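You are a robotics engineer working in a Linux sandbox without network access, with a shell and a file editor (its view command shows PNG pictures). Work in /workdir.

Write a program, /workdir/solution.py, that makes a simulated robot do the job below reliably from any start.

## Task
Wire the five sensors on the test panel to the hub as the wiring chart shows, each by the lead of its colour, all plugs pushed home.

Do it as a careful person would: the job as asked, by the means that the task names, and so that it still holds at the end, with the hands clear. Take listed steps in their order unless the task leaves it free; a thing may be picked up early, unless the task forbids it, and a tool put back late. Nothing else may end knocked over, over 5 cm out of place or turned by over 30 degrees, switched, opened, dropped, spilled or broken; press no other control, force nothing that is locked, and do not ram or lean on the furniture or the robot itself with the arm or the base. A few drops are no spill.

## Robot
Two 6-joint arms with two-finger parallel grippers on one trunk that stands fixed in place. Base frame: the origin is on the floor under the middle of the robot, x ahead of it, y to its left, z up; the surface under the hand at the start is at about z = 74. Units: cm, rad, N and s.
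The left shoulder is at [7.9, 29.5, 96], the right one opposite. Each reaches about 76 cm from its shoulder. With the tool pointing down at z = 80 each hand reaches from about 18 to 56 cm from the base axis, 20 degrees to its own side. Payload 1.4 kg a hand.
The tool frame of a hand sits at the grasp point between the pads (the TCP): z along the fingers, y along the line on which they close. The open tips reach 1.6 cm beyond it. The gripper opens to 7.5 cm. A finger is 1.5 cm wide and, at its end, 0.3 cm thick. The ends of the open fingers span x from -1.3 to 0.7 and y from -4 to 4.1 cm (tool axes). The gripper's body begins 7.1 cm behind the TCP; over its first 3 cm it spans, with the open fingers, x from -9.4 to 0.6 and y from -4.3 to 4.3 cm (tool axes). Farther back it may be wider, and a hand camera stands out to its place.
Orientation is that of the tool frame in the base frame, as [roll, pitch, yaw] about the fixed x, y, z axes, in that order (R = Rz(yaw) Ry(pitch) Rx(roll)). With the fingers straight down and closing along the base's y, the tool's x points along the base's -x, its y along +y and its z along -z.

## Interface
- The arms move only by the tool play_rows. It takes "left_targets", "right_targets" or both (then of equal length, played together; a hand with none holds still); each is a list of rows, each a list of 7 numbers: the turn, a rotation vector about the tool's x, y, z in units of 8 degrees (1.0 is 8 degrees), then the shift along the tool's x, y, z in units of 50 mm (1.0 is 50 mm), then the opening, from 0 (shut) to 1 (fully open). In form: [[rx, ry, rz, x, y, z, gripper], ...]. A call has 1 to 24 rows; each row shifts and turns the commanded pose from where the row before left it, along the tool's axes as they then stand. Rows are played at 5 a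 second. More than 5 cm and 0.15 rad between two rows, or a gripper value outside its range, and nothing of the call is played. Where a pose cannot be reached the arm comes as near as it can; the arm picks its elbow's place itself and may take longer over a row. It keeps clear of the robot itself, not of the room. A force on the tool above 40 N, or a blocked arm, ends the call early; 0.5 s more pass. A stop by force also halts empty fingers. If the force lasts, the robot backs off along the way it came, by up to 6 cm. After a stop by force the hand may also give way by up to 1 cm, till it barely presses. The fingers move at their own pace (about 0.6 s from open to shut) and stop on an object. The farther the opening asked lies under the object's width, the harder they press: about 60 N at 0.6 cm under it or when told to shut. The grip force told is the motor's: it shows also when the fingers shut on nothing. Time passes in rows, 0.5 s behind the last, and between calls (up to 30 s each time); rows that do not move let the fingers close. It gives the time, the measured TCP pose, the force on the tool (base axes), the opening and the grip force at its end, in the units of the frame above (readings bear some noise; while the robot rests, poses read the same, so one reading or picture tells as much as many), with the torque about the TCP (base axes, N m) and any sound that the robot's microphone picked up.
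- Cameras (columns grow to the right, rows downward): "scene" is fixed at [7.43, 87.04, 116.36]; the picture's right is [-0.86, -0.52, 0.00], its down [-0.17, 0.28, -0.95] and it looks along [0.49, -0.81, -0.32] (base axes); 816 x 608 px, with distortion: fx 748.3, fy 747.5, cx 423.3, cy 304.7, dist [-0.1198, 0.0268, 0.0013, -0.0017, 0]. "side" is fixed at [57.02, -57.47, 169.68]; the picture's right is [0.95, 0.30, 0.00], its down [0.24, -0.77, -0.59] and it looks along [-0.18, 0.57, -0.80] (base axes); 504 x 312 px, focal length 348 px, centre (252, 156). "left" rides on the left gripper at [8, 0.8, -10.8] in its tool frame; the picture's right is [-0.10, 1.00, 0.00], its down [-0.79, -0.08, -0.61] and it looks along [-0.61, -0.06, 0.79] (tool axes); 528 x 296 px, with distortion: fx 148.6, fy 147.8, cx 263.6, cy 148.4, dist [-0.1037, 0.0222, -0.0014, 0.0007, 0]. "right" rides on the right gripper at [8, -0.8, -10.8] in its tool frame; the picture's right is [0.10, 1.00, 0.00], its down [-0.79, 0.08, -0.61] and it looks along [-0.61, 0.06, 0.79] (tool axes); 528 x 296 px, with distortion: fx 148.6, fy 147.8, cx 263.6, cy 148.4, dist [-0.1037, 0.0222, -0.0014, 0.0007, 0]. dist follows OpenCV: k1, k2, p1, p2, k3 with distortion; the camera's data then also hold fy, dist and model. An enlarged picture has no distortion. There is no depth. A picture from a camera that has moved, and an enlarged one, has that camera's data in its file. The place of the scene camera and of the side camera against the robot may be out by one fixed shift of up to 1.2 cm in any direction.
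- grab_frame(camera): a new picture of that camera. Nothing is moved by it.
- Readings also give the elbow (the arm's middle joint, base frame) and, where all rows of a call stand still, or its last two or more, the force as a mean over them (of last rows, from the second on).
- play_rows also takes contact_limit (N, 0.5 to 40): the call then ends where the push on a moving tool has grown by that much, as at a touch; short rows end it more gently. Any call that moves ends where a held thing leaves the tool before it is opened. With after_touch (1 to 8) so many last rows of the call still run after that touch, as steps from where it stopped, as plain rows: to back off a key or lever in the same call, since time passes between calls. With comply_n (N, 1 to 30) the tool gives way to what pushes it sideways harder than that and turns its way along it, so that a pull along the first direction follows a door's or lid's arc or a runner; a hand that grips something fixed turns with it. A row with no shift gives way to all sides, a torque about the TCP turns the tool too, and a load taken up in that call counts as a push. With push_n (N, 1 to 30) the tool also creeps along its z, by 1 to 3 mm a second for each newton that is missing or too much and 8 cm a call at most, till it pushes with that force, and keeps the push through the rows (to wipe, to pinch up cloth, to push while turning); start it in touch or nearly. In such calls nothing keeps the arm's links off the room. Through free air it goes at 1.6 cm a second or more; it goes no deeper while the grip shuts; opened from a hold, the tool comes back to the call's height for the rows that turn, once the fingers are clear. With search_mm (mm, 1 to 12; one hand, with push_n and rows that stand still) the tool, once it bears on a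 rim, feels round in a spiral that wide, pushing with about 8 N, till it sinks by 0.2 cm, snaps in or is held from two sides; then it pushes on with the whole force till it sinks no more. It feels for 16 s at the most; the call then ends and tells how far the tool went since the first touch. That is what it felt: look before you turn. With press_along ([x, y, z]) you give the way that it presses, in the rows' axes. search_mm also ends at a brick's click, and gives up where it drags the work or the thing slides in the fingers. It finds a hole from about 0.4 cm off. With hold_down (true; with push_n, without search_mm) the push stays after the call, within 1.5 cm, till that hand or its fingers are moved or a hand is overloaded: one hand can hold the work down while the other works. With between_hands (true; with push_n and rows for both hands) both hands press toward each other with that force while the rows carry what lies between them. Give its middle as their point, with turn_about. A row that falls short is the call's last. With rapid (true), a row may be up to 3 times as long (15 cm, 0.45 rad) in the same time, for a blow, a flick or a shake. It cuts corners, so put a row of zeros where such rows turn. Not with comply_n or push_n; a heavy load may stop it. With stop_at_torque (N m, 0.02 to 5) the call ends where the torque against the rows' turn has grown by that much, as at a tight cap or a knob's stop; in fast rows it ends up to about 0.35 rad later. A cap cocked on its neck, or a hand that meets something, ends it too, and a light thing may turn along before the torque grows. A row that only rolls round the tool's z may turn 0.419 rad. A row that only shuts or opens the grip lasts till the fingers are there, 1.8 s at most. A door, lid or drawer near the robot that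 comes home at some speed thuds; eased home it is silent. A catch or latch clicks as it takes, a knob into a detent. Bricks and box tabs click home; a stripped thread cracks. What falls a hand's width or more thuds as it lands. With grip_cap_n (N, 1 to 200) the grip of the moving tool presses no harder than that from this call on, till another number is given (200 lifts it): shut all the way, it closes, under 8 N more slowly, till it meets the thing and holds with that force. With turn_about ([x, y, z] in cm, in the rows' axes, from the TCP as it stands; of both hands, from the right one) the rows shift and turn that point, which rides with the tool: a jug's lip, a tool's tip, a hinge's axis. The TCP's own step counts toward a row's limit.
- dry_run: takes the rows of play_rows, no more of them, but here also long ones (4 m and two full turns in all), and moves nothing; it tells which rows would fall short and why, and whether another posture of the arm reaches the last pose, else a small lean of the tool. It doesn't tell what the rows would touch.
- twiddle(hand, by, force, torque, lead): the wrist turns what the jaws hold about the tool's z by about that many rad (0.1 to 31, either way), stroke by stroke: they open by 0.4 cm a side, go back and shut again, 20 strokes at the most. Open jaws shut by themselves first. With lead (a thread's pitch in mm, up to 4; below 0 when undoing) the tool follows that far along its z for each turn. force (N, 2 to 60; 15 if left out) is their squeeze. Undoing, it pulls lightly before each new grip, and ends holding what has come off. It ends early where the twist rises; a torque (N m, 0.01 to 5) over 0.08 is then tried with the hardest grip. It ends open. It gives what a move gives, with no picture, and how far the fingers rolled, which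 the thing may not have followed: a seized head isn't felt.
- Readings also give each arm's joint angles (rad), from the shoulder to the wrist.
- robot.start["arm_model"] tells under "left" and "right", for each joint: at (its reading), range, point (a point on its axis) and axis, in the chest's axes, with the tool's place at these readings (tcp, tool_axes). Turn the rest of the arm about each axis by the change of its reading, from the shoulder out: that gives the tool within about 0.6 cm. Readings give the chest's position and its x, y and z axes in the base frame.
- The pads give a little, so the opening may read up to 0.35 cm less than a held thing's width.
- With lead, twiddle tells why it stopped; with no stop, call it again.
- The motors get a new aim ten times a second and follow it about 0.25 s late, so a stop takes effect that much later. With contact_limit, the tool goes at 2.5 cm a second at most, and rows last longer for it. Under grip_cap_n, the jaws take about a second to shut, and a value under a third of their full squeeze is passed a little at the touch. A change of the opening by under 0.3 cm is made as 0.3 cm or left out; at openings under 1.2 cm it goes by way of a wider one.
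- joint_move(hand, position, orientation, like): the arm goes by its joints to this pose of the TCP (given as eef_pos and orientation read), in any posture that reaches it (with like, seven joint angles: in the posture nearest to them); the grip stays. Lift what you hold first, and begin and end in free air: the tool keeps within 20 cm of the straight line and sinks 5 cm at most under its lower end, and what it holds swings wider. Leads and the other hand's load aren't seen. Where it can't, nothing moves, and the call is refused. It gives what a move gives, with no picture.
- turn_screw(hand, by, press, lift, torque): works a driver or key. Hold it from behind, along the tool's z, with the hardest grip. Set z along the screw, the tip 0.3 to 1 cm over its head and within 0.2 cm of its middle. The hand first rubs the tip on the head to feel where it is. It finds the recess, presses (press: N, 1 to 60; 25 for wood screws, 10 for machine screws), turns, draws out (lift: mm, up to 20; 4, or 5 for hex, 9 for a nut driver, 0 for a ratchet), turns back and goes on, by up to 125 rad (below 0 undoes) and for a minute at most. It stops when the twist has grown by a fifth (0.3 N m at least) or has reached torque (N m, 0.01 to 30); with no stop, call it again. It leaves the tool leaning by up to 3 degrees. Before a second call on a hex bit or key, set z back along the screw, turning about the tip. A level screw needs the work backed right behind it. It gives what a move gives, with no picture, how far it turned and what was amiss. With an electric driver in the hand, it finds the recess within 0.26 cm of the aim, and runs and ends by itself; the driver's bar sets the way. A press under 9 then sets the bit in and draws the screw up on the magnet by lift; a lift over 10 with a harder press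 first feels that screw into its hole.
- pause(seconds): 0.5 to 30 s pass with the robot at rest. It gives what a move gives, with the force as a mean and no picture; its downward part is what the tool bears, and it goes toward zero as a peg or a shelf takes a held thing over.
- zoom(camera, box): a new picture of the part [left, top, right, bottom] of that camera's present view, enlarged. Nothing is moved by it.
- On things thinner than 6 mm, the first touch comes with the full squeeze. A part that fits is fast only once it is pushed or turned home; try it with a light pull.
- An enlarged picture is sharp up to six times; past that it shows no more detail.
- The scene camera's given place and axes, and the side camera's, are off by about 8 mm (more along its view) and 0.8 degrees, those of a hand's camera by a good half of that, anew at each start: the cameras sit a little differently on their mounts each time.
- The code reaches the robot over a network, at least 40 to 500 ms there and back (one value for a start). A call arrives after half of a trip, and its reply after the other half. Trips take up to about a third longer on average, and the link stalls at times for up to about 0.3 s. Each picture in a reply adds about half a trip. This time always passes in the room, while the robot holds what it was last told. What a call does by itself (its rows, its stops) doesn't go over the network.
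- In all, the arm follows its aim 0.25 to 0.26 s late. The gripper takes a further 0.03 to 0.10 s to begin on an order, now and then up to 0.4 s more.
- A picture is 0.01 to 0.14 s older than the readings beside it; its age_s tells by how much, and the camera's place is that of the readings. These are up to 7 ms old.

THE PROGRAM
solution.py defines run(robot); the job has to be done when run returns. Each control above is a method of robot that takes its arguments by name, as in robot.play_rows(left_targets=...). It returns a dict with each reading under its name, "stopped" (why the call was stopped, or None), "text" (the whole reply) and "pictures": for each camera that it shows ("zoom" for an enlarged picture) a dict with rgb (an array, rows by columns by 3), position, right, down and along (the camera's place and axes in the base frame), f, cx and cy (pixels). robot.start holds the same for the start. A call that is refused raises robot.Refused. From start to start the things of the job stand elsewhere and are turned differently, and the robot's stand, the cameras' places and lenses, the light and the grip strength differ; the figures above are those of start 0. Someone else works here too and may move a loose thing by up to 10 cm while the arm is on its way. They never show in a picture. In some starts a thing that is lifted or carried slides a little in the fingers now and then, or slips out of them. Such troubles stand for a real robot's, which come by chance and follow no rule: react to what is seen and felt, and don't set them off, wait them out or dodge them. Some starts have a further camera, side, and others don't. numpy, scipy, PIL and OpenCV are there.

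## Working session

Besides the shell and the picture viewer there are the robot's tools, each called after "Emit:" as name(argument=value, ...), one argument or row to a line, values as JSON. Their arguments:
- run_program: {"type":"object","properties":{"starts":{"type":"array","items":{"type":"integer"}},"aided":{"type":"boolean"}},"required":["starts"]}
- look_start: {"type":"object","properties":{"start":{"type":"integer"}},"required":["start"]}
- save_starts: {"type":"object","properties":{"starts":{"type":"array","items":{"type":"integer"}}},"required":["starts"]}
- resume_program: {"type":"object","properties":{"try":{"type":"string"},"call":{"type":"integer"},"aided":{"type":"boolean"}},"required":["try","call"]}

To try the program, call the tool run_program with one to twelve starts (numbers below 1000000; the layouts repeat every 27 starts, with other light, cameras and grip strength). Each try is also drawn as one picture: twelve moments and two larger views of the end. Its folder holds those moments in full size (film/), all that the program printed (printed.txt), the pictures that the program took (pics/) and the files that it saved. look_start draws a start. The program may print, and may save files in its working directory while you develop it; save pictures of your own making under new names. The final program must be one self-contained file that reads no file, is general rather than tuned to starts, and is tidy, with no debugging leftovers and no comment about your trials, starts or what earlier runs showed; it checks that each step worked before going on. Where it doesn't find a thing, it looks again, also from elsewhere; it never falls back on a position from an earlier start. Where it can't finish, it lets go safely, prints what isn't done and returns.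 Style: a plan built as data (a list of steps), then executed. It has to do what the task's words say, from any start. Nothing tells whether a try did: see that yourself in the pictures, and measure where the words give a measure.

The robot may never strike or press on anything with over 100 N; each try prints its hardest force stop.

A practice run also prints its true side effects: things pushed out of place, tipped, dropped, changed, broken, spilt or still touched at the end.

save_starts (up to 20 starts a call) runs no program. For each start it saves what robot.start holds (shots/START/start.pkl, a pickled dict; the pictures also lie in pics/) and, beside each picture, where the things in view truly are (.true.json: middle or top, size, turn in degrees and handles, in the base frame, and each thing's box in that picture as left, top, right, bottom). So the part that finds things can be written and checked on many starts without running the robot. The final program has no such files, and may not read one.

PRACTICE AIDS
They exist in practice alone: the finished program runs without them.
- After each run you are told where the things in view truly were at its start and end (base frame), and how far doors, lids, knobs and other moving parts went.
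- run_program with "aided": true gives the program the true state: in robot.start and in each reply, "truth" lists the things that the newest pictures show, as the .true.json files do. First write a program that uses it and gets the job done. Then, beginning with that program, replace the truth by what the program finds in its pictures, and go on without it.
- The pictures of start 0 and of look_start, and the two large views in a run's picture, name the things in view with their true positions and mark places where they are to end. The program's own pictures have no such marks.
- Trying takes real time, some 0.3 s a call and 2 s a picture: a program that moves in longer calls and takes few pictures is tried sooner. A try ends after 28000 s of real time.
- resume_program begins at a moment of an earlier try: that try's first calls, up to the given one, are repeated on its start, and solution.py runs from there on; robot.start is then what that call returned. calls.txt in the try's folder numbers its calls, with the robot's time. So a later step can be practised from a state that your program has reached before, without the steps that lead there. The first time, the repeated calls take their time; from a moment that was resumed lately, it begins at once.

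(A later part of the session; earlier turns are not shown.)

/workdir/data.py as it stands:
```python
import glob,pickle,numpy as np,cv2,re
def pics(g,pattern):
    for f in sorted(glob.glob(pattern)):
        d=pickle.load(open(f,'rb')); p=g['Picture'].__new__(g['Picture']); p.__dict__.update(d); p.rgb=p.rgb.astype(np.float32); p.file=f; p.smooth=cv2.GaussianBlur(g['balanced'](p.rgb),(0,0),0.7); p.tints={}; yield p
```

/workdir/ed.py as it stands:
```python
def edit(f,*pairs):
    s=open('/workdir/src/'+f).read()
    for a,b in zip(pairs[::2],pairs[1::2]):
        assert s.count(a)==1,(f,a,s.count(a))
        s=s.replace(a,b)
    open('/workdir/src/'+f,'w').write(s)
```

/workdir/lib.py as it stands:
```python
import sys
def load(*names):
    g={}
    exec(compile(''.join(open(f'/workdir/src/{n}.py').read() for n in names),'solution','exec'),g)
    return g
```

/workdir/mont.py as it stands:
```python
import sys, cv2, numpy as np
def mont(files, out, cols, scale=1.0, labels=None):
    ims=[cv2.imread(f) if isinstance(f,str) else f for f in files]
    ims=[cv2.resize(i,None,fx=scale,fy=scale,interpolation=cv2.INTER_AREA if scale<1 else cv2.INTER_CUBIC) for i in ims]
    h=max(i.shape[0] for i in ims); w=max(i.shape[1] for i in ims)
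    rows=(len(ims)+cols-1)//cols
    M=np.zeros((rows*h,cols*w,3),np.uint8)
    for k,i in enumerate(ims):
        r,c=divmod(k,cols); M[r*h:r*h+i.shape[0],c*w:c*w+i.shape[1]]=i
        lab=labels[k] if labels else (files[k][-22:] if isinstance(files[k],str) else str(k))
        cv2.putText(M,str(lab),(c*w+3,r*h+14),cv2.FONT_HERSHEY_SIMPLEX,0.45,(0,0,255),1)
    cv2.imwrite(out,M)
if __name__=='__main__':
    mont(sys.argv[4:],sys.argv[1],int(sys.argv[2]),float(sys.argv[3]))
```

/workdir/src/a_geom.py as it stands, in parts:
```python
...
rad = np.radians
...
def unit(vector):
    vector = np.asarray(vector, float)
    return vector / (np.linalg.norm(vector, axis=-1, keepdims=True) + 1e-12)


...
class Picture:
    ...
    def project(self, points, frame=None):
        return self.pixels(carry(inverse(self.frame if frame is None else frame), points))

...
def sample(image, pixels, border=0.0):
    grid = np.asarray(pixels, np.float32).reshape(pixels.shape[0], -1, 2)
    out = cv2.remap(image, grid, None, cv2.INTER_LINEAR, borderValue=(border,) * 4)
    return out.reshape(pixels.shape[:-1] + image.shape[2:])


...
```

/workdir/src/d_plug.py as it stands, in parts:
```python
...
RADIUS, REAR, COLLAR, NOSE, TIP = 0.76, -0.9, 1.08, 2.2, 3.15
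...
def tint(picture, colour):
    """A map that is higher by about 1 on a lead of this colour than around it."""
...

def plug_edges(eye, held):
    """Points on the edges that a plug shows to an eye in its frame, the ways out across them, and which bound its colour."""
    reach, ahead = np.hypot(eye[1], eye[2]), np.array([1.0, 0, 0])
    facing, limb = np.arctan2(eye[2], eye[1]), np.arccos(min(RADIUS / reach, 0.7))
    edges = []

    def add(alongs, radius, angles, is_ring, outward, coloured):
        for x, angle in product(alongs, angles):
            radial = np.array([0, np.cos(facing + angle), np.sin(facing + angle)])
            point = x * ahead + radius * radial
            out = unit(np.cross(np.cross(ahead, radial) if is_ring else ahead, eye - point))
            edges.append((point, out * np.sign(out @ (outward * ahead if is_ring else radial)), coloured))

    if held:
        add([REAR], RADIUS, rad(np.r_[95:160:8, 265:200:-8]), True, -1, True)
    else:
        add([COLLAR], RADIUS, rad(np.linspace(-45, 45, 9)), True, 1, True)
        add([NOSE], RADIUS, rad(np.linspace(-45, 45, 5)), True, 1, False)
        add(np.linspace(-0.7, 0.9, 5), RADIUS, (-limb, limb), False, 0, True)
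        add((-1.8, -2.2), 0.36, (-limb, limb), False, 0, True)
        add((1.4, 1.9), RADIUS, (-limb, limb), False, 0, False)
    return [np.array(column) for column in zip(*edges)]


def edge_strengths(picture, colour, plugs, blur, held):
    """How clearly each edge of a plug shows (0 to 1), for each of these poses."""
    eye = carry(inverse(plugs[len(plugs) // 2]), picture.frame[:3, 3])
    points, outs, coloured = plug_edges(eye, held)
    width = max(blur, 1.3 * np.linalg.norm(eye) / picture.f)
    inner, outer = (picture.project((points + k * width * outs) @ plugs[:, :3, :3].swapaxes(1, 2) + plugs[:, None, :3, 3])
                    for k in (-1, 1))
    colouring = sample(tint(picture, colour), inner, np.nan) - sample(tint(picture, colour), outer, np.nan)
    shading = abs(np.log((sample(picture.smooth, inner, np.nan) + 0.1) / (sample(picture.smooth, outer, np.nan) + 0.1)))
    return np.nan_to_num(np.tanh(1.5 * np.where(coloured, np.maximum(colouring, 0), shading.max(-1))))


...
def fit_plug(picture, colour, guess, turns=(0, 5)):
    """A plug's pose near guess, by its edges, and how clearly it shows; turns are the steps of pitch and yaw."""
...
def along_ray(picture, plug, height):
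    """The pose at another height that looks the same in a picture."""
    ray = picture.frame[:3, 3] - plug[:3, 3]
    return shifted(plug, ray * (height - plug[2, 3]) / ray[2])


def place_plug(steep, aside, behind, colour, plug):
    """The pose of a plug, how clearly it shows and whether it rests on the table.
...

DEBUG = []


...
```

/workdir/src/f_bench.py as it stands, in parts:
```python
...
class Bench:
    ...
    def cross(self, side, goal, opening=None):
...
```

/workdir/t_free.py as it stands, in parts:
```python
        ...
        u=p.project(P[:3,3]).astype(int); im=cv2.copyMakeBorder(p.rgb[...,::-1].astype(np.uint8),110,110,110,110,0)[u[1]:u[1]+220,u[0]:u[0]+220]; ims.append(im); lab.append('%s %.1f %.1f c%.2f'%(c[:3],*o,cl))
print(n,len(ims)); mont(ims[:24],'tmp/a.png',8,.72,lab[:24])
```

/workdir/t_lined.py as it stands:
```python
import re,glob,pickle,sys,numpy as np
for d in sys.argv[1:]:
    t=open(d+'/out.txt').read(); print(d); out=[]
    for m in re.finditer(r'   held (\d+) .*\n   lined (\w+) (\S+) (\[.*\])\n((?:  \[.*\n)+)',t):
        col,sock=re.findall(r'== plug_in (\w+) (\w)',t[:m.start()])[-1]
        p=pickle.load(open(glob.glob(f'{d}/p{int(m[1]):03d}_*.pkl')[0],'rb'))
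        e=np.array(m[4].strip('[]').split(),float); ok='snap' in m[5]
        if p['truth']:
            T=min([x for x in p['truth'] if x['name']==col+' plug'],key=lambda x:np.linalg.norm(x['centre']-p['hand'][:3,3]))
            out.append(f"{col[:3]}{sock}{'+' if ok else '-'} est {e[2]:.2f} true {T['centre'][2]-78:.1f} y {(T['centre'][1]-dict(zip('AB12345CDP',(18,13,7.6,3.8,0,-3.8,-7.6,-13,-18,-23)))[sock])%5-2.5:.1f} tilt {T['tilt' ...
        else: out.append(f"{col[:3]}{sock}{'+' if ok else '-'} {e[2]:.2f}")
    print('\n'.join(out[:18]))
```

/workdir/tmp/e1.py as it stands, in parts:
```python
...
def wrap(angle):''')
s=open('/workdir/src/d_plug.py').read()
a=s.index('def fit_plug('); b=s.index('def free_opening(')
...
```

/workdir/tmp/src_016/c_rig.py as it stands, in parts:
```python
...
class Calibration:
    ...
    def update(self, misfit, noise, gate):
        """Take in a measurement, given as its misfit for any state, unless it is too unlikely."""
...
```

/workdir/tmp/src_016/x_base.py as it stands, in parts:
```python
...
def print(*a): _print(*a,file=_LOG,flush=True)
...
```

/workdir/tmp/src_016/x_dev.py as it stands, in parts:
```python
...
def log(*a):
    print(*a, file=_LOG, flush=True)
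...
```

Emit:
run_program(
  starts=[0,1,7,22,4,6],
  aided=true,
)

```text
start 0: the program ran to its end; ended at 389 s after 332 calls; force stops 0; side effects: none; picture: runs/017_start0/film.png
truly, at the start (base frame, cm): yellow lead middle [30.1, 8.0, 74.3]; yellow plug middle [40.3, 4.8, 74.7], turned -122.0 degrees; yellow plug middle [37.2, 0.1, 74.7], turned -123.0 degrees; orange lead middle [36.6, -28.4, 74.3]; orange plug middle [47.0, -26.0, 74.7], turned -92.0 degrees; orange plug middle [46.8, -31.6, 74.7], turned -92.0 degrees; green lead middle [55.1, 32.4, 74.3]; green plug middle [62.8, 39.2, 74.7], turned -57.0 degrees; green plug middle [65.8, 34.5, 74.7], turned -57.0 degrees; purple lead middle [29.8, 20.1, 74.6]; purple plug middle [39.2, 21.0, 74.9], turned 103.0 degrees; purple plug middle [38.9, 15.3, 74.7], turned 56.0 degrees; black lead middle [30.8, -5.2, 74.3]; black plug middle [41.4, -6.6, 74.7], turned -113.0 degrees; black plug middle [39.2, -11.8, 74.7], turned -113.0 degrees
truly, at the end (base frame, cm): yellow lead middle [27.2, 44.5, 74.3]; yellow plug middle [34.2, 53.3, 74.7], turned -56.0 degrees; yellow plug middle [39.0, 43.3, 74.7], turned -82.0 degrees; orange lead middle [38.9, 10.0, 77.0]; orange plug middle [47.6, 20.5, 78.0], turned -89.0 degrees; orange plug middle [47.6, -0.1, 78.0], turned -90.0 degrees; green lead middle [55.1, 32.4, 74.3]; green plug middle [62.8, 39.2, 74.7], turned -57.0 degrees; green plug middle [65.8, 34.5, 74.7], turned -57.0 degrees; purple lead middle [42.2, -2.3, 76.7]; purple plug middle [47.6, -10.5, 78.0], turned 91.0 degrees; purple plug middle [47.6, 7.4, 78.0], turned 92.0 degrees; black lead middle [38.6, -6.0, 76.5]; black plug middle [47.7, 3.7, 78.0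], turned -90.0 degrees; black plug middle [47.6, -15.5, 78.0], turned -90.0 degrees; wiring chart middle [73.6, 2.2, 87.3], turned -102.0 degrees
plug_in black P - the black plug did not snap into P
plug_in green 1 - no arm can bring the green plug to 1
plug_in green 1 - no arm can bring the green plug to 1
plug_in green 1 - no arm can bring the green plug to 1
aborted

start 1: the program ran to its end; ended at 538 s after 405 calls; force stops 0; side effects: none; picture: runs/017_start1/film.png
truly, at the start (base frame, cm): yellow lead middle [36.5, -4.3, 74.3]; yellow plug middle [47.0, -2.7, 74.7], turned -97.0 degrees; yellow plug middle [46.4, -8.3, 74.7], turned -97.0 degrees; orange lead middle [41.2, -35.9, 74.3]; orange plug middle [51.6, -33.3, 74.7], turned -91.0 degrees; orange plug middle [51.5, -38.9, 74.7], turned -91.0 degrees; green lead middle [34.9, 25.4, 74.3]; green plug middle [45.5, 26.7, 74.7], turned -98.0 degrees; green plug middle [44.7, 21.1, 74.7], turned -98.0 degrees; purple lead middle [36.2, 9.4, 74.3]; purple plug middle [46.7, 7.6, 74.7], turned -115.0 degrees; purple plug middle [44.4, 2.5, 74.7], turned -115.0 degrees; black lead middle [29.7, -19.6, 74.3]; black plug middle [37.4, -12.2, 74.7], turned -61.0 degrees; black plug middle [40.1, -17.1, 74.7], turned -61.0 degrees
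truly, at the end (base frame, cm): yellow lead middle [39.2, 8.0, 76.7]; yellow plug middle [47.6, 1.3, 78.0], turned -90.0 degrees; yellow plug middle [47.6, 15.5, 78.0], turned -89.0 degrees; orange lead middle [39.0, 0.0, 76.3]; orange plug middle [47.6, 10.5, 78.0], turned -90.0 degrees; orange plug middle [47.6, -10.1, 78.0], turned -90.0 degrees; green lead middle [39.8, -5.2, 77.3]; green plug middle [47.6, -15.5, 78.0], turned -90.0 degrees; green plug middle [47.6, 5.1, 78.0], turned -90.0 degrees; purple lead middle [39.5, -11.6, 76.8]; purple plug middle [47.6, -20.5, 78.0], turned -90.0 degrees; purple plug middle [47.6, -2.5, 78.0], turned -90.0 degrees; black lead middle [38.7, -16.0, 76.3]; black plug middle [47.6, -6.3, 78.0], turned -90.0 degrees; black plug middle [47.6, -25.5, 78.0], turned -91.0 degrees
plug_in black P - the black plug did not snap into P

start 7: the program ran to its end; ended at 522 s after 375 calls; force stops 0; side effects: none; picture: runs/017_start7/film.png
truly, at the start (base frame, cm): yellow lead middle [40.8, -11.9, 74.3]; yellow plug middle [51.2, -9.5, 74.7], turned -92.0 degrees; yellow plug middle [50.9, -15.1, 74.7], turned -92.0 degrees; orange lead middle [42.8, -36.8, 74.3]; orange plug middle [53.4, -36.6, 74.7], turned -104.0 degrees; orange plug middle [52.1, -42.0, 74.7], turned -104.0 degrees; green lead middle [36.5, 21.1, 74.3]; green plug middle [47.1, 19.7, 74.7], turned -112.0 degrees; green plug middle [45.0, 14.6, 74.7], turned -112.0 degrees; purple lead middle [39.8, 5.5, 74.3]; purple plug middle [50.2, 7.9, 74.7], turned -92.0 degrees; purple plug middle [50.0, 2.3, 74.7], turned -92.0 degrees; black lead middle [41.7, -28.0, 74.3]; black plug middle [51.6, -24.0, 74.7], turned -83.0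 degrees; black plug middle [52.3, -29.5, 74.7], turned -83.0 degrees
truly, at the end (base frame, cm): yellow lead middle [44.2, 2.9, 76.8]; yellow plug middle [52.6, -3.7, 78.0], turned -90.0 degrees; yellow plug middle [52.6, 10.5, 78.0], turned -89.0 degrees; orange lead middle [44.0, -5.1, 76.3]; orange plug middle [52.6, 5.5, 78.0], turned -89.0 degrees; orange plug middle [52.6, -15.1, 78.0], turned -90.0 degrees; green lead middle [44.7, -10.2, 77.3]; green plug middle [52.6, -20.5, 78.0], turned -90.0 degrees; green plug middle [52.6, 0.1, 78.0], turned -90.0 degrees; purple lead middle [44.5, -16.7, 76.8]; purple plug middle [52.6, -25.5, 78.0], turned -89.0 degrees; purple plug middle [52.6, -7.5, 78.0], turned -90.0 degrees; black lead middle [44.8, -20.8, 77.3]; black plug middle [52.6, -11.3, 78.0], turned 91.0 degrees; black plug middle [52.6, -30.5, 78.0], turned 90.0 degrees

start 22: the program ran to its end; ended at 536 s after 385 calls; force stops 0; side effects: none; picture: runs/017_start22/film.png
truly, at the start (base frame, cm): yellow lead middle [34.9, -9.9, 74.3]; yellow plug middle [45.3, -12.0, 74.7], turned -116.0 degrees; yellow plug middle [42.9, -17.0, 74.7], turned -116.0 degrees; orange lead middle [31.4, -37.8, 74.3]; orange plug middle [41.3, -33.8, 74.7], turned -83.0 degrees; orange plug middle [42.0, -39.3, 74.7], turned -83.0 degrees; green lead middle [54.4, 17.5, 74.3]; green plug middle [64.3, 21.3, 74.7], turned -84.0 degrees; green plug middle [64.9, 15.7, 74.7], turned -84.0 degrees; purple lead middle [35.3, -0.8, 74.3]; purple plug middle [44.5, 4.7, 74.7], turned -74.0 degrees; purple plug middle [46.0, -0.6, 74.7], turned -74.0 degrees; black lead middle [33.6, -22.9, 74.3]; black plug middle [44.1, -21.3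, 74.7], turned -97.0 degrees; black plug middle [43.5, -26.9, 74.7], turned -97.0 degrees
truly, at the end (base frame, cm): yellow lead middle [39.2, -2.0, 76.8]; yellow plug middle [47.6, -8.7, 78.0], turned -90.0 degrees; yellow plug middle [47.7, 5.5, 78.0], turned -90.0 degrees; orange lead middle [38.9, -10.1, 76.5]; orange plug middle [47.6, 0.5, 78.0], turned -89.0 degrees; orange plug middle [47.6, -20.1, 78.0], turned -90.0 degrees; green lead middle [39.8, -15.2, 77.5]; green plug middle [47.6, -25.5, 78.1], turned -90.0 degrees; green plug middle [47.6, -4.9, 78.0], turned -89.0 degrees; purple lead middle [39.5, -21.6, 76.8]; purple plug middle [47.6, -30.5, 78.0], turned -90.0 degrees; purple plug middle [47.6, -12.5, 78.0], turned -90.0 degrees; black lead middle [38.6, -26.0, 76.4]; black plug middle [47.6, -16.3, 78.0], turned -90.0 degrees; black plug middle [47.6, -35.5, 78.0], turned -91.0 degrees

start 4: the program ran to its end; ended at 630 s after 379 calls; force stops 0; side effects: none; picture: runs/017_start4/film.png
truly, at the start (base frame, cm): yellow lead middle [36.3, -12.5, 74.5]; yellow plug middle [45.9, -8.1, 74.7], turned -79.0 degrees; yellow plug middle [46.9, -13.0, 74.8], turned -80.0 degrees; orange lead middle [35.3, -37.8, 74.3]; orange plug middle [43.4, -30.8, 74.7], turned -64.0 degrees; orange plug middle [45.8, -35.9, 74.7], turned -64.0 degrees; green lead middle [40.3, 21.3, 74.3]; green plug middle [50.6, 18.8, 74.7], turned -119.0 degrees; green plug middle [47.9, 13.9, 74.7], turned -119.0 degrees; purple lead middle [39.9, 4.1, 74.3]; purple plug middle [50.4, 5.6, 74.7], turned -97.0 degrees; purple plug middle [49.7, 0.0, 74.7], turned -97.0 degrees; black lead middle [39.6, -16.1, 74.3]; black plug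 middle [50.0, -18.8, 74.7], turned -119.0 degrees; black plug middle [47.1, -23.6, 74.7], turned -117.0 degrees
truly, at the end (base frame, cm): yellow lead middle [44.2, 3.1, 76.7]; yellow plug middle [52.6, -3.7, 78.0], turned -90.0 degrees; yellow plug middle [52.6, 10.5, 78.0], turned -90.0 degrees; orange lead middle [44.0, -4.9, 76.3]; orange plug middle [52.6, 5.5, 78.0], turned -90.0 degrees; orange plug middle [52.6, -15.1, 78.0], turned -92.0 degrees; green lead middle [44.7, -10.1, 77.4]; green plug middle [52.6, -20.5, 78.0], turned -92.0 degrees; green plug middle [52.6, 0.1, 78.0], turned -90.0 degrees; purple lead middle [44.5, -16.5, 76.8]; purple plug middle [52.6, -25.5, 78.0], turned -92.0 degrees; purple plug middle [52.6, -7.5, 78.0], turned -90.0 degrees; black lead middle [43.6, -20.9, 76.3]; black plug middle [52.6, -11.3, 78.0], turned -90.0 degrees; black plug middle [52.6, -30.5, 78.0], turned -92.0 degrees

start 6: the program ran to its end; ended at 335 s after 254 calls; force stops 0; side effects: none; picture: runs/017_start6/film.png
truly, at the start (base frame, cm): yellow lead middle [31.8, -7.6, 74.3]; yellow plug middle [42.4, -7.3, 74.7], turned -104.0 degrees; yellow plug middle [41.1, -12.7, 74.7], turned -104.0 degrees; orange lead middle [38.5, -37.0, 74.3]; orange plug middle [49.1, -38.2, 74.7], turned -112.0 degrees; orange plug middle [47.0, -43.4, 74.7], turned -112.0 degrees; green lead middle [36.7, 23.2, 74.3]; green plug middle [47.3, 22.7, 74.7], turned -108.0 degrees; green plug middle [45.6, 17.4, 74.7], turned -108.0 degrees; purple lead middle [33.4, 8.7, 74.3]; purple plug middle [44.0, 9.3, 74.7], turned -102.0 degrees; purple plug middle [42.8, 3.8, 74.7], turned -102.0 degrees; black lead middle [36.1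, -25.7, 74.3]; black plug middle [46.6, -23.7, 74.7], turned -94.0 degrees; black plug middle [46.2, -29.3, 74.7], turned -94.0 degrees
truly, at the end (base frame, cm): yellow lead middle [31.2, 37.0, 74.3]; yellow plug middle [42.9, 39.6, 74.7], turned -91.0 degrees; yellow plug middle [38.7, 28.2, 74.7], turned -122.0 degrees; orange lead middle [38.5, -37.0, 74.3]; orange plug middle [49.1, -38.2, 74.7], turned -112.0 degrees; orange plug middle [47.0, -43.4, 74.7], turned -112.0 degrees; green lead middle [36.6, 22.9, 74.3]; green plug middle [47.4, 22.6, 74.7], turned -102.0 degrees; green plug middle [45.6, 17.4, 74.7], turned -108.0 degrees; purple lead middle [33.4, 8.7, 74.3]; purple plug middle [44.0, 9.3, 74.7], turned -102.0 degrees; purple plug middle [42.8, 3.8, 74.7], turned -102.0 degrees; black lead middle [36.1, -25.0, 75.3]; black plug middle [42.2, -12.9, 74.7], turned -47.0 degrees; black plug middle [47.5, -30.5, 78.0], turned -90.0 degrees; wiring chart middle [69.8, -2.2, 87.3], turned -98.0 degrees
move_lead yellow 36.0 51.0 - the fingers closed to 0.0 cm on the yellow plug
move_lead yellow 36.0 51.0 - the fingers closed to 0.0 cm on the yellow plug
plug_in black 4 - the black plug did not snap into 4
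plug_in black 4 - the black plug did not snap into 4
aborted
```

```bash
cd /workdir; cat > brief.py <<'E'
import sys,re
t=open(f'runs/{sys.argv[1]}/out.txt').read()
a=t.find(sys.argv[2]) if len(sys.argv)>2 else t.find('PLAN'); b=t.find(sys.argv[3],a+5) if len(sys.argv)>3 else len(t)
out=''
for l in t[a:b].split('\n'):
    if l.startswith('  [') : 
        if 'snap' in l: out+=' SNAP'
        continue
    l=re.sub(r'\s+',' ',l).replace(', ',',').replace(',0.8]',']').replace('plug_in ','').replace("'","").strip()
    if l.startswith('held'): w=l.replace('[',' ').replace(']',' ').split(); out+=f' h{w[4]}/{w[5]}'; continue
    if l.startswith('PLAN'): l=l[l.index('}')+1:]
    if l.startswith('truth'): continue
    l=re.sub(r' (yellow|black|green|orange|purple) (?=\[)',' ',l).replace('lined True','L').replace(' open','').replace('clear ','c').replace('pitch ','p')
    out+=('\n' if l.startswith(('==','!!')) else ' |')+re.sub(r' call \d+ real \d+','',l)
print(out)
E
python3 brief.py 017_start6; python3 brief.py 017_start0 "== plug_in black" "== plug_in purple";  python3 brief.py 017_start1 "== plug_in black" "== plug_in purple"; python3 brief.py 017_start0 "== plug_in green"; for s in 0 1 6; do python3 t_lined.py runs/017_start$s | grep bla; done
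```

```text
 | [(move_lead,yellow,36.0,51.0),(plug_in,black,P),(plug_in,black,4),(plug_in,purple,3),(plug_in,purple,D),(plug_in,orange,5),(plug_in,orange,B),(plug_in,green,1),(plug_in,green,C),(plug_in,yellow,A),(plug_in,yellow,2)]
== move_lead yellow 36.0 51.0 0 |saw 33 [([-9.0,-4.9],-16),([-7.7,0.5],-15)] |placed 37 [-0.75 -0.05 1.73] p0(-0,0.71) c0.50 RAISED (90,74.7)
!! FAILED the fingers closed to 0.0 cm on the yellow plug
== move_lead yellow 36.0 51.0 1 |saw 38 [([-8.4,-4.8],-15),([-7.7,0.5],-16)] |placed 42 [-0.83 -0.12 1.78] p0(-0,0.71) c0.51 RAISED (90,74.7)
!! FAILED the fingers closed to 0.0 cm on the yellow plug
== move_lead yellow 36.0 51.0 2 |saw 43 [([-7.9,-4.8],-15),([-7.6,0.5],-17)] |placed 47 [-0.34 -0.02 1.17] p0(-1,0.70) c0.58 RAISED (90,74.7) |took left [0] 3.0 [ 0.04 0. -0.24] p-0 |hang ([-5.0,41.0,37.0],-3) [([-5.4,42.6,33.1],-90.0),([-16.4,45.4,1.8],92.0)] |put ([-8.0,47.0],-3) |saw 48 [([-11.3,36.1],-35),([-7.2,47.1],-4)]
== black P 0 |saw 51 [([-3.6,-16.3],-6),([-4.0,-21.8],-6)] |placed 55 [ 0.18 -0.12 0. ] p0(-1,0.60) c0.51 (90,74.7) |took right [0] 3.0 [-0.24 0. -0.07] p-0 h0.08/0.39 h0.05/0.35 h0.05/0.39 |L 0.0 [-1.92 0.02 -0.12] SNAP
== black 4 0 |saw 59 [([-3.6,-16.3],2)] |placed 65 [ 0.12 -0.12 -0.01] p6(6,0.51) c0.49 (90,74.7) |took right [0] 3.0 [-0.03 0. -0.07] p0 h-0.28/0.26 h-0.23/0.25 h0.3/0.28 h0.28/0.34 |L 0.0 [-2.01 0. -0.05] h0.23/0.25 h0.23/0.27 h0.23/0.31 h0.23/0.35 h0.28/0.34 |L 0.22 [-1.9 -0.07 0.11] h0.25/0.51 h0.25/0.38 h0.33/0.29 h0.28/0.34 |L -0.2 [-1.78 -0.1 -0.24]
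!! FAILED the black plug did not snap into 4 |put ([-8.0,-5.5],-3)
== black 4 1 |saw 79 [([-7.7,-6.2],42)] |placed 82 [ 0.14 0.04 -0. ] p4(4,0.71) c0.59 (90,74.7) |took right [0] 3.0 [ 0.1 0. -0.08] p0 h-0.18/0.27 h-0.33/0.25 h0.2/0.26 |L 0.0 [-1.81 0.12 -0.03] h-0.45/0.27 h0.18/0.25 h0.2/0.32 h0.18/0.33 h0.18/0.31 |L 0.22 [-1.75 -0.23 0.16] h0.08/0.57 h0.15/0.42 h0.23/0.29 h0.25/0.26 h0.25/0.26 |L -0.2 [-1.92 0.03 -0.3 ]
!! FAILED the black plug did not snap into 4 |put ([-8.0,-5.5],-3)
== black 4 2 |END calls 254 real 764 |

== black P 0 |saw 41 [([-10.8,-19.0],-20),([-8.7,-13.9],-18)] |placed 45 [-0.06 0.16 -0.01] p6(6,0.52) c0.49 (90,74.7) |took right [0] 3.0 [-0.09 0. -0.07] p-0 h0.23/0.38 h0.08/0.36 h0.08/0.42 h0.15/0.48 |L 0.0 [-1.77 -0.07 -0.02] h0.05/0.45 h0.15/0.45 h0.08/0.45 |L 0.22 [-1.79 0.06 0.28] h-0.2/0.31 h0.23/0.35 h0.18/0.41 |L -0.2 [-1.77 -0.02 -0.18]
!! FAILED the black plug did not snap into P |put ([-8.0,-22.0],0)
== black P 1 |saw 56 [([-7.7,-22.1],2),([-8.1,-14.9],16)] |placed 60 [0.06 0.04 0. ] p0(-4,0.57) c0.55 (90,74.7) |took right [0] 3.0 [ 0.13 0. -0.07] p0 h-0.25/0.32 h-0.25/0.30 h0.05/0.37 h0.08/0.43 h0.13/0.37 |L 0.0 [-1.74 0.03 -0.07] SNAP
== black 4 0 |saw 66 [([-7.6,-14.6],29)] |placed 69 [ 0.13 -0.2 0. ] p0(3,0.75) c0.52 (90,74.7) |took right [0] 3.0 [-0.02 0. -0.07] p-0 h-0.35/0.30 h-0.33/0.27 h0.13/0.22 h0.12/0.28 |L 0.0 [-1.66 0.04 0.05] SNAP |

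== black P 0 |saw 39 [([-12.6,-10.3],29),([-9.9,-15.2],31)] |placed 43 [ 0.07 -0.04 0. ] p5(5,0.64) c0.50 (90,74.7) |took right [0] 3.0 [ 0.22 0. -0.1 ] p-0 h0.18/0.37 h0.18/0.35 h0.18/0.36 h0.08/0.44 h0.08/0.45 |L 0.0 [-1.83 -0.05 -0.09] h0.12/0.45 h0.1/0.43 h0.1/0.42 h0.13/0.41 |L 0.22 [-1.81 -0.04 0.22] h0.15/0.52 h0.15/0.44 h0.15/0.42 |L -0.2 [-1.93 0.05 -0.29]
!! FAILED the black plug did not snap into P |put ([-8.0,-22.0],0)
== black P 1 |saw 56 [([-8.0,-22.3],3),([-12.0,-10.6],40)] |placed 60 [0. 0.24 0. ] p0(-0,0.58) c0.49 (90,74.7) |took right [0] 3.0 [-0.06 0. -0.07] p-0 h0.08/0.33 h0.08/0.33 h0.08/0.40 |L 0.0 [-1.69 -0.04 0.09] SNAP
== black 4 0 |saw 64 [([-11.6,-10.7],54)] |placed 67 [0.06 0.04 0. ] p0(3,0.69) c0.52 (90,74.7) |took right [0] 3.0 [-0.18 0. -0.07] p-0 h-0.45/0.25 h-0.43/0.23 h0.15/0.20 h0.08/0.21 |L 0.0 [-1.71 0.12 0.02] h-0.43/0.24 h0.18/0.22 h0.1/0.22 h0.23/0.20 |L 0.22 [-1.7 -0.12 0.21] SNAP |

== green 1 0 |saw 117 [([13.2,31.3],32),([16.1,26.6],32)]
!! FAILED no arm can bring the green plug to 1
== green 1 1 |saw 120 [([13.2,31.1],32),([16.2,26.4],33)]
!! FAILED no arm can bring the green plug to 1
== green 1 2 |saw 123 [([13.2,31.1],32),([16.2,26.4],32)]
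!! FAILED no arm can bring the green plug to 1
== green 1 3 |END calls 332 real 986 |
blaP- est -0.02 true -0.2 y 0.0 tilt 84 yaw -90.0
blaP- est 0.28 true 0.1 y 0.1 tilt 84 yaw -90.0
blaP- est -0.18 true -0.3 y 0.0 tilt 84 yaw -90.0
blaP+ est -0.07 true -0.1 y 0.0 tilt 90 yaw -90.0
bla4+ est 0.05 true 0.0 y 0.0 tilt 90 yaw -91.0
blaP- est -0.09 true -0.2 y -0.1 tilt 86 yaw -91.0
blaP- est 0.22 true 0.1 y 0.0 tilt 86 yaw -91.0
blaP- est -0.29 true -0.5 y 0.1 tilt 84 yaw -91.0
blaP+ est 0.09 true 0.1 y -0.1 tilt 91 yaw -91.0
bla4- est 0.02 true 0.0 y 0.1 tilt 90 yaw -90.0
bla4+ est 0.21 true 0.2 y -0.1 tilt 90 yaw -90.0
blaP+ est -0.12 true -0.2 y 0.0 tilt 90 yaw -90.0
bla4- est -0.05 true -0.2 y -0.0 tilt 84 yaw -89.0
bla4- est 0.11 true 0.0 y -0.1 tilt 85 yaw -89.0
bla4- est -0.24 true -0.4 y -0.1 tilt 84 yaw -90.0
bla4- est -0.03 true -0.1 y 0.1 tilt 86 yaw -90.0
bla4- est 0.16 true 0.1 y -0.3 tilt 86 yaw -90.0
bla4- est -0.30 true -0.4 y -0.0 tilt 85 yaw -90.0
```

```bash
cd /workdir; cat > t_pitch.py <<'E'
from lib import load
import sys,time,collections
g=load('a_geom','b_panel','c_rig','d_plug'); globals().update(g)
from data import *
from mont import mont
np.set_printoptions(precision=2,suppress=True,linewidth=150)
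def cases(pat='runs/01[7-9]_start*/q*.pkl'):
    for f in sorted(glob.glob(pat)):
        s,a,b,c,P,T=pickle.load(open(f,'rb')); d=f[:f.rindex('/')]
        if T: yield f,[next(pics(g,f'{d}/p{n:03d}_*.pkl')) for n in (s,a,b)],c,P,T
if __name__=='__main__':
    ims=[];lab=[];R=collections.defaultdict(list)
    for f,(s,a,b),c,P,T in cases():
        Q,cl,rests=place_plug(s,a,b,c,P); p0,p1,ca=g['DEBUG'][-1]
        R[c].append((np.degrees(p1)-(T['tilt']-90),ca,T['tilt']))
        if c=='black':
            u=a.project(Q[:3,3]).astype(int); im=cv2.copyMakeBorder(a.rgb[...,::-1].astype(np.uint8),100,100,100,100,0)[u[1]+20:u[1]+180,u[0]:u[0]+200].copy()
            ims.append(im); lab.append('%.0f %.2f'%(np.degrees(p1),ca))
    for c,r in R.items(): r=np.array(r); print(c,r[:,0].round().astype(int),r[:,1].min().round(2),r[:,2][r[:,2]!=90])
    mont(ims[:18],'tmp/a.png',6,1.3,lab[:18])
E
python3 t_pitch.py
```

```text
yellow [ 0  0  1  0 -1 -1  0 -1 -1  0  0  0 -1  0  0  1] 0.67 []
black [ 6 -4  3  5  0  3  1 -2  0  0 -1  6  4  3 -1  2] 0.51 []
purple [-1  0  0  0  0 -1  1  1  0  1] 0.73 []
orange [-1  0 -1 -1 -1  0  2  0  0  1  0  0] 0.66 []
green [ 0  0  0  1 -2  1 -2  0] 0.64 []
```

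View /workdir/tmp/a.png

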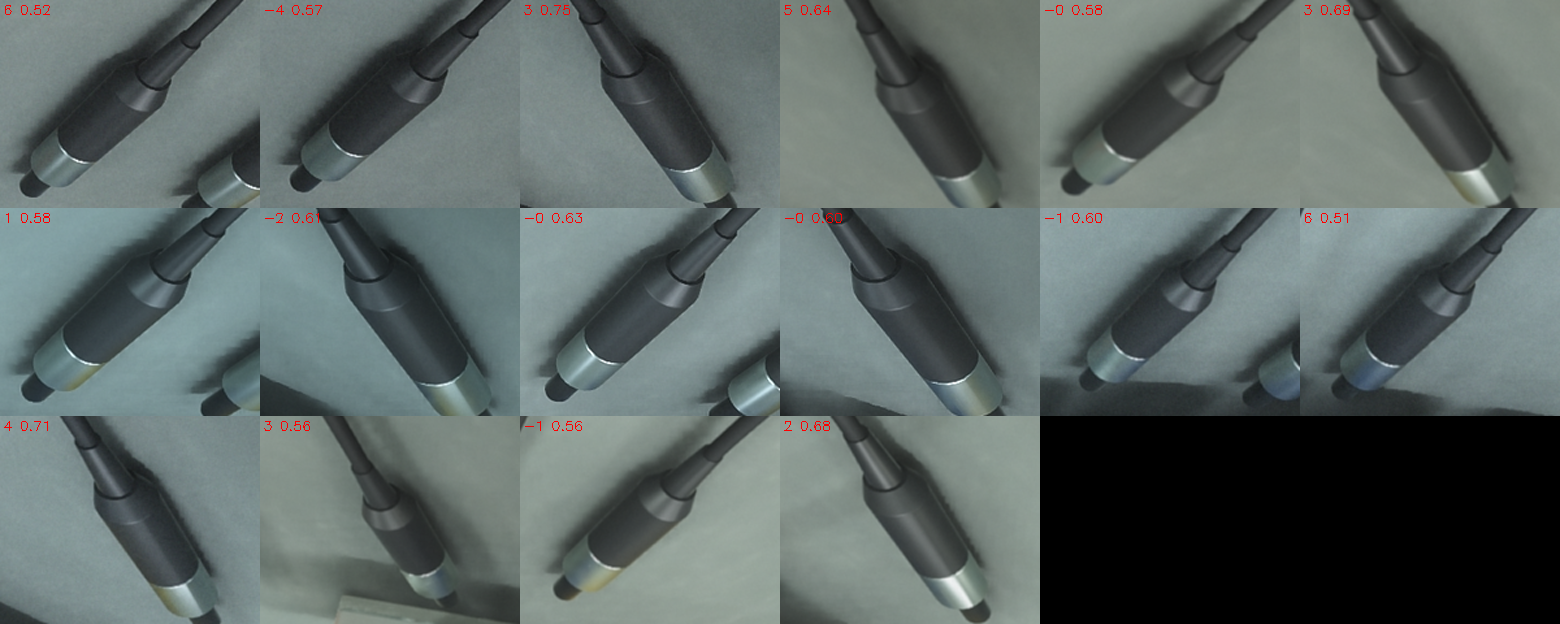

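```bash
cd /workdir; python3 - <<'E'
from ed import edit
edit('d_plug.py','''def plug_edges(eye, held):
    """Points on the edges that a plug shows to an eye in its frame, the ways out across them, and which bound its colour."""''',
'''def plug_edges(eye, colour, held):
    """Points on the edges that a plug shows to an eye in its frame, the ways out across them, and which bound what colour.

    A black plug's lower edges are left out, as they merge with its shadow.
    """''',
'''    def add(alongs, radius, angles, is_ring, outward, coloured):''','''    def add(alongs, radius, angles, outward, inside):''',
'''            out = unit(np.cross(np.cross(ahead, radial) if is_ring else ahead, eye - point))
            edges.append((point, out * np.sign(out @ (outward * ahead if is_ring else radial)), coloured))
''','''            out = unit(np.cross(np.cross(ahead, radial) if outward else ahead, eye - point))
            if outward or colour != "black" or radial[2] > -0.3 or x > NOSE:
                edges.append((point, out * np.sign(out @ (outward * ahead if outward else radial)), inside))
''',
'''rad(np.r_[95:160:8, 265:200:-8]), True, -1, True)''','''rad(np.r_[95:160:8, 265:200:-8]), -1, colour)''',
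'''        add([COLLAR], RADIUS, rad(np.linspace(-45, 45, 9)), True, 1, True)
        add([NOSE], RADIUS, rad(np.linspace(-45, 45, 5)), True, 1, False)
        add(np.linspace(-0.7, 0.9, 5), RADIUS, (-limb, limb), False, 0, True)
        add((-1.8, -2.2), 0.36, (-limb, limb), False, 0, True)
        add((1.4, 1.9), RADIUS, (-limb, limb), False, 0, False)
''','''        add([COLLAR], RADIUS, rad(np.linspace(-45, 45, 9)), 1, colour)
        add([NOSE], RADIUS, rad(np.linspace(-45, 45, 5)), 1, "metal")
        add(np.linspace(-0.7, 0.9, 5), RADIUS, (-limb, limb), 0, colour)
        add((-1.8, -2.0), R1, (-limb, limb), 0, colour)
        add((-2.2, -2.4), R2, (-limb, limb), 0, colour)
        add((1.4, 1.9), RADIUS, (-limb, limb), 0, "metal")
        add((2.8, 3.05), R3, (-limb, limb), 0, "black")
''',
'''    points, outs, coloured = plug_edges(eye, held)''','''    points, outs, inside = plug_edges(eye, colour, held)''',
'''    colouring = sample(tint(picture, colour), inner, np.nan) - sample(tint(picture, colour), outer, np.nan)
    shading = abs(np.log((sample(picture.smooth, inner, np.nan) + 0.1) / (sample(picture.smooth, outer, np.nan) + 0.1)))
    return np.nan_to_num(np.tanh(1.5 * np.where(coloured, np.maximum(colouring, 0), shading.max(-1))))
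''','''    steps = abs(np.log((sample(picture.smooth, inner, np.nan) + 0.1) / (sample(picture.smooth, outer, np.nan) + 0.1))).max(-1)
    for name in {colour, "black"}:
        steps = np.where(inside == name, sample(tint(picture, name), inner, np.nan) - sample(tint(picture, name), outer, np.nan), steps)
    return np.nan_to_num(np.tanh(1.5 * np.maximum(steps, 0)))
''','DEBUG = []','DEBUG = []\nR1, R2, R3 = 0.35, 0.31, 0.38')
E
cat > t_pitch2.py <<'E'
from t_pitch import *
C=list(cases())
def tri(p,P,q,Q):
    rays=np.c_[p.frame[:3,3]-P[:3,3],q.frame[:3,3]-Q[:3,3]]
    k=np.linalg.lstsq(rays,(Q-P)[:3,3],rcond=None)[0]
    return P[2,3]+rays[2,0]*k[0]
for r in eval(sys.argv[1]):
    g['R1'],g['R2'],g['R3']=r; R=collections.defaultdict(list); H=[]
    for f,(s,a,b),c,P,T in C:
        Q,cl,rests=place_plug(s,a,b,c,P); p0,p1,ca=g['DEBUG'][-1]
        R[c].append((np.degrees(p1)-(T['tilt']-90),ca,T['tilt'],cl))
        A=max([fit_plug(a,c,along_ray(b,Q,z),(0,0)) for z in np.arange(74.3,77,.4)],key=lambda f:f[1])[0]
        H.append((tri(s,P,b,Q)-T['centre'][2],tri(a,A,b,Q)-T['centre'][2]))
    print(r)
    for c,r in R.items(): r=np.array(r); print(c,r[:,0].round().astype(int),'sd %.1f'%np.sqrt((r[:,0]**2).mean()),r[:,1].min().round(2),r[:,3].min().round(2))
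    H=np.array(H); print(np.percentile(H,[0,5,50,95,100],axis=0).T)
E
python3 t_pitch2.py "[(0.35,0.31,0.38),(0.37,0.33,0.41),(0.33,0.29,0.35)]"
```

```text
(0.35, 0.31, 0.38)
yellow [0 1 0 1 1 0 1 0 0 1 0 1 0 0 1 1] sd 0.4 0.66 0.44
black [2 1 2 3 0 3 0 2 0 2 0 0 2 6 1 2] sd 2.2 0.62 0.44
purple [1 1 1 0 1 0 0 1 1 1] sd 0.6 0.69 0.62
orange [-1  0  0  1  1  0  1  0 -1  2  0  2] sd 1.0 0.67 0.61
green [ 0  0 -1  1 -1  1  0  0] sd 0.8 0.63 0.48
[[-0.55 -0.39  0.05  0.7   1.83]
 [-0.77 -0.57 -0.25  0.38  0.76]]
(0.37, 0.33, 0.41)
yellow [ 0  0  2  1  1 -1  0  0  0  0  0  0  0  1  0  1] sd 0.7 0.62 0.44
black [ 0  1  3  3  0  5  0  3 -1  2  2  0  4  6  4  3] sd 2.9 0.65 0.44
purple [ 0  1  0  1  1  0 -1  1  0  1] sd 0.7 0.66 0.59
orange [-1  0  0  1 -1  0  1  0 -1  1  0  0] sd 0.7 0.62 0.59
green [-1  0  0  1 -1  1  0  0] sd 0.8 0.6 0.47
[[-0.55 -0.37  0.06  0.71  1.85]
 [-0.76 -0.57 -0.23  0.35  0.75]]
(0.33, 0.29, 0.35)
yellow [2 0 0 1 2 0 0 0 1 0 0 1 0 0 1 1] sd 0.8 0.68 0.49
black [1 2 1 3 2 2 2 3 1 1 2 1 3 6 3 3] sd 2.3 0.6 0.44
purple [ 0  0  1 -1  0  1  1  1  1  1] sd 0.7 0.71 0.62
orange [ 0  0  0  1  1 -2  0  0 -1  3  0  2] sd 1.0 0.68 0.62
green [1 0 0 1 0 1 0 0] sd 0.6 0.66 0.49
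[[-0.56 -0.39  0.05  0.66  1.88]
 [-0.77 -0.57 -0.24  0.38  0.79]]
```

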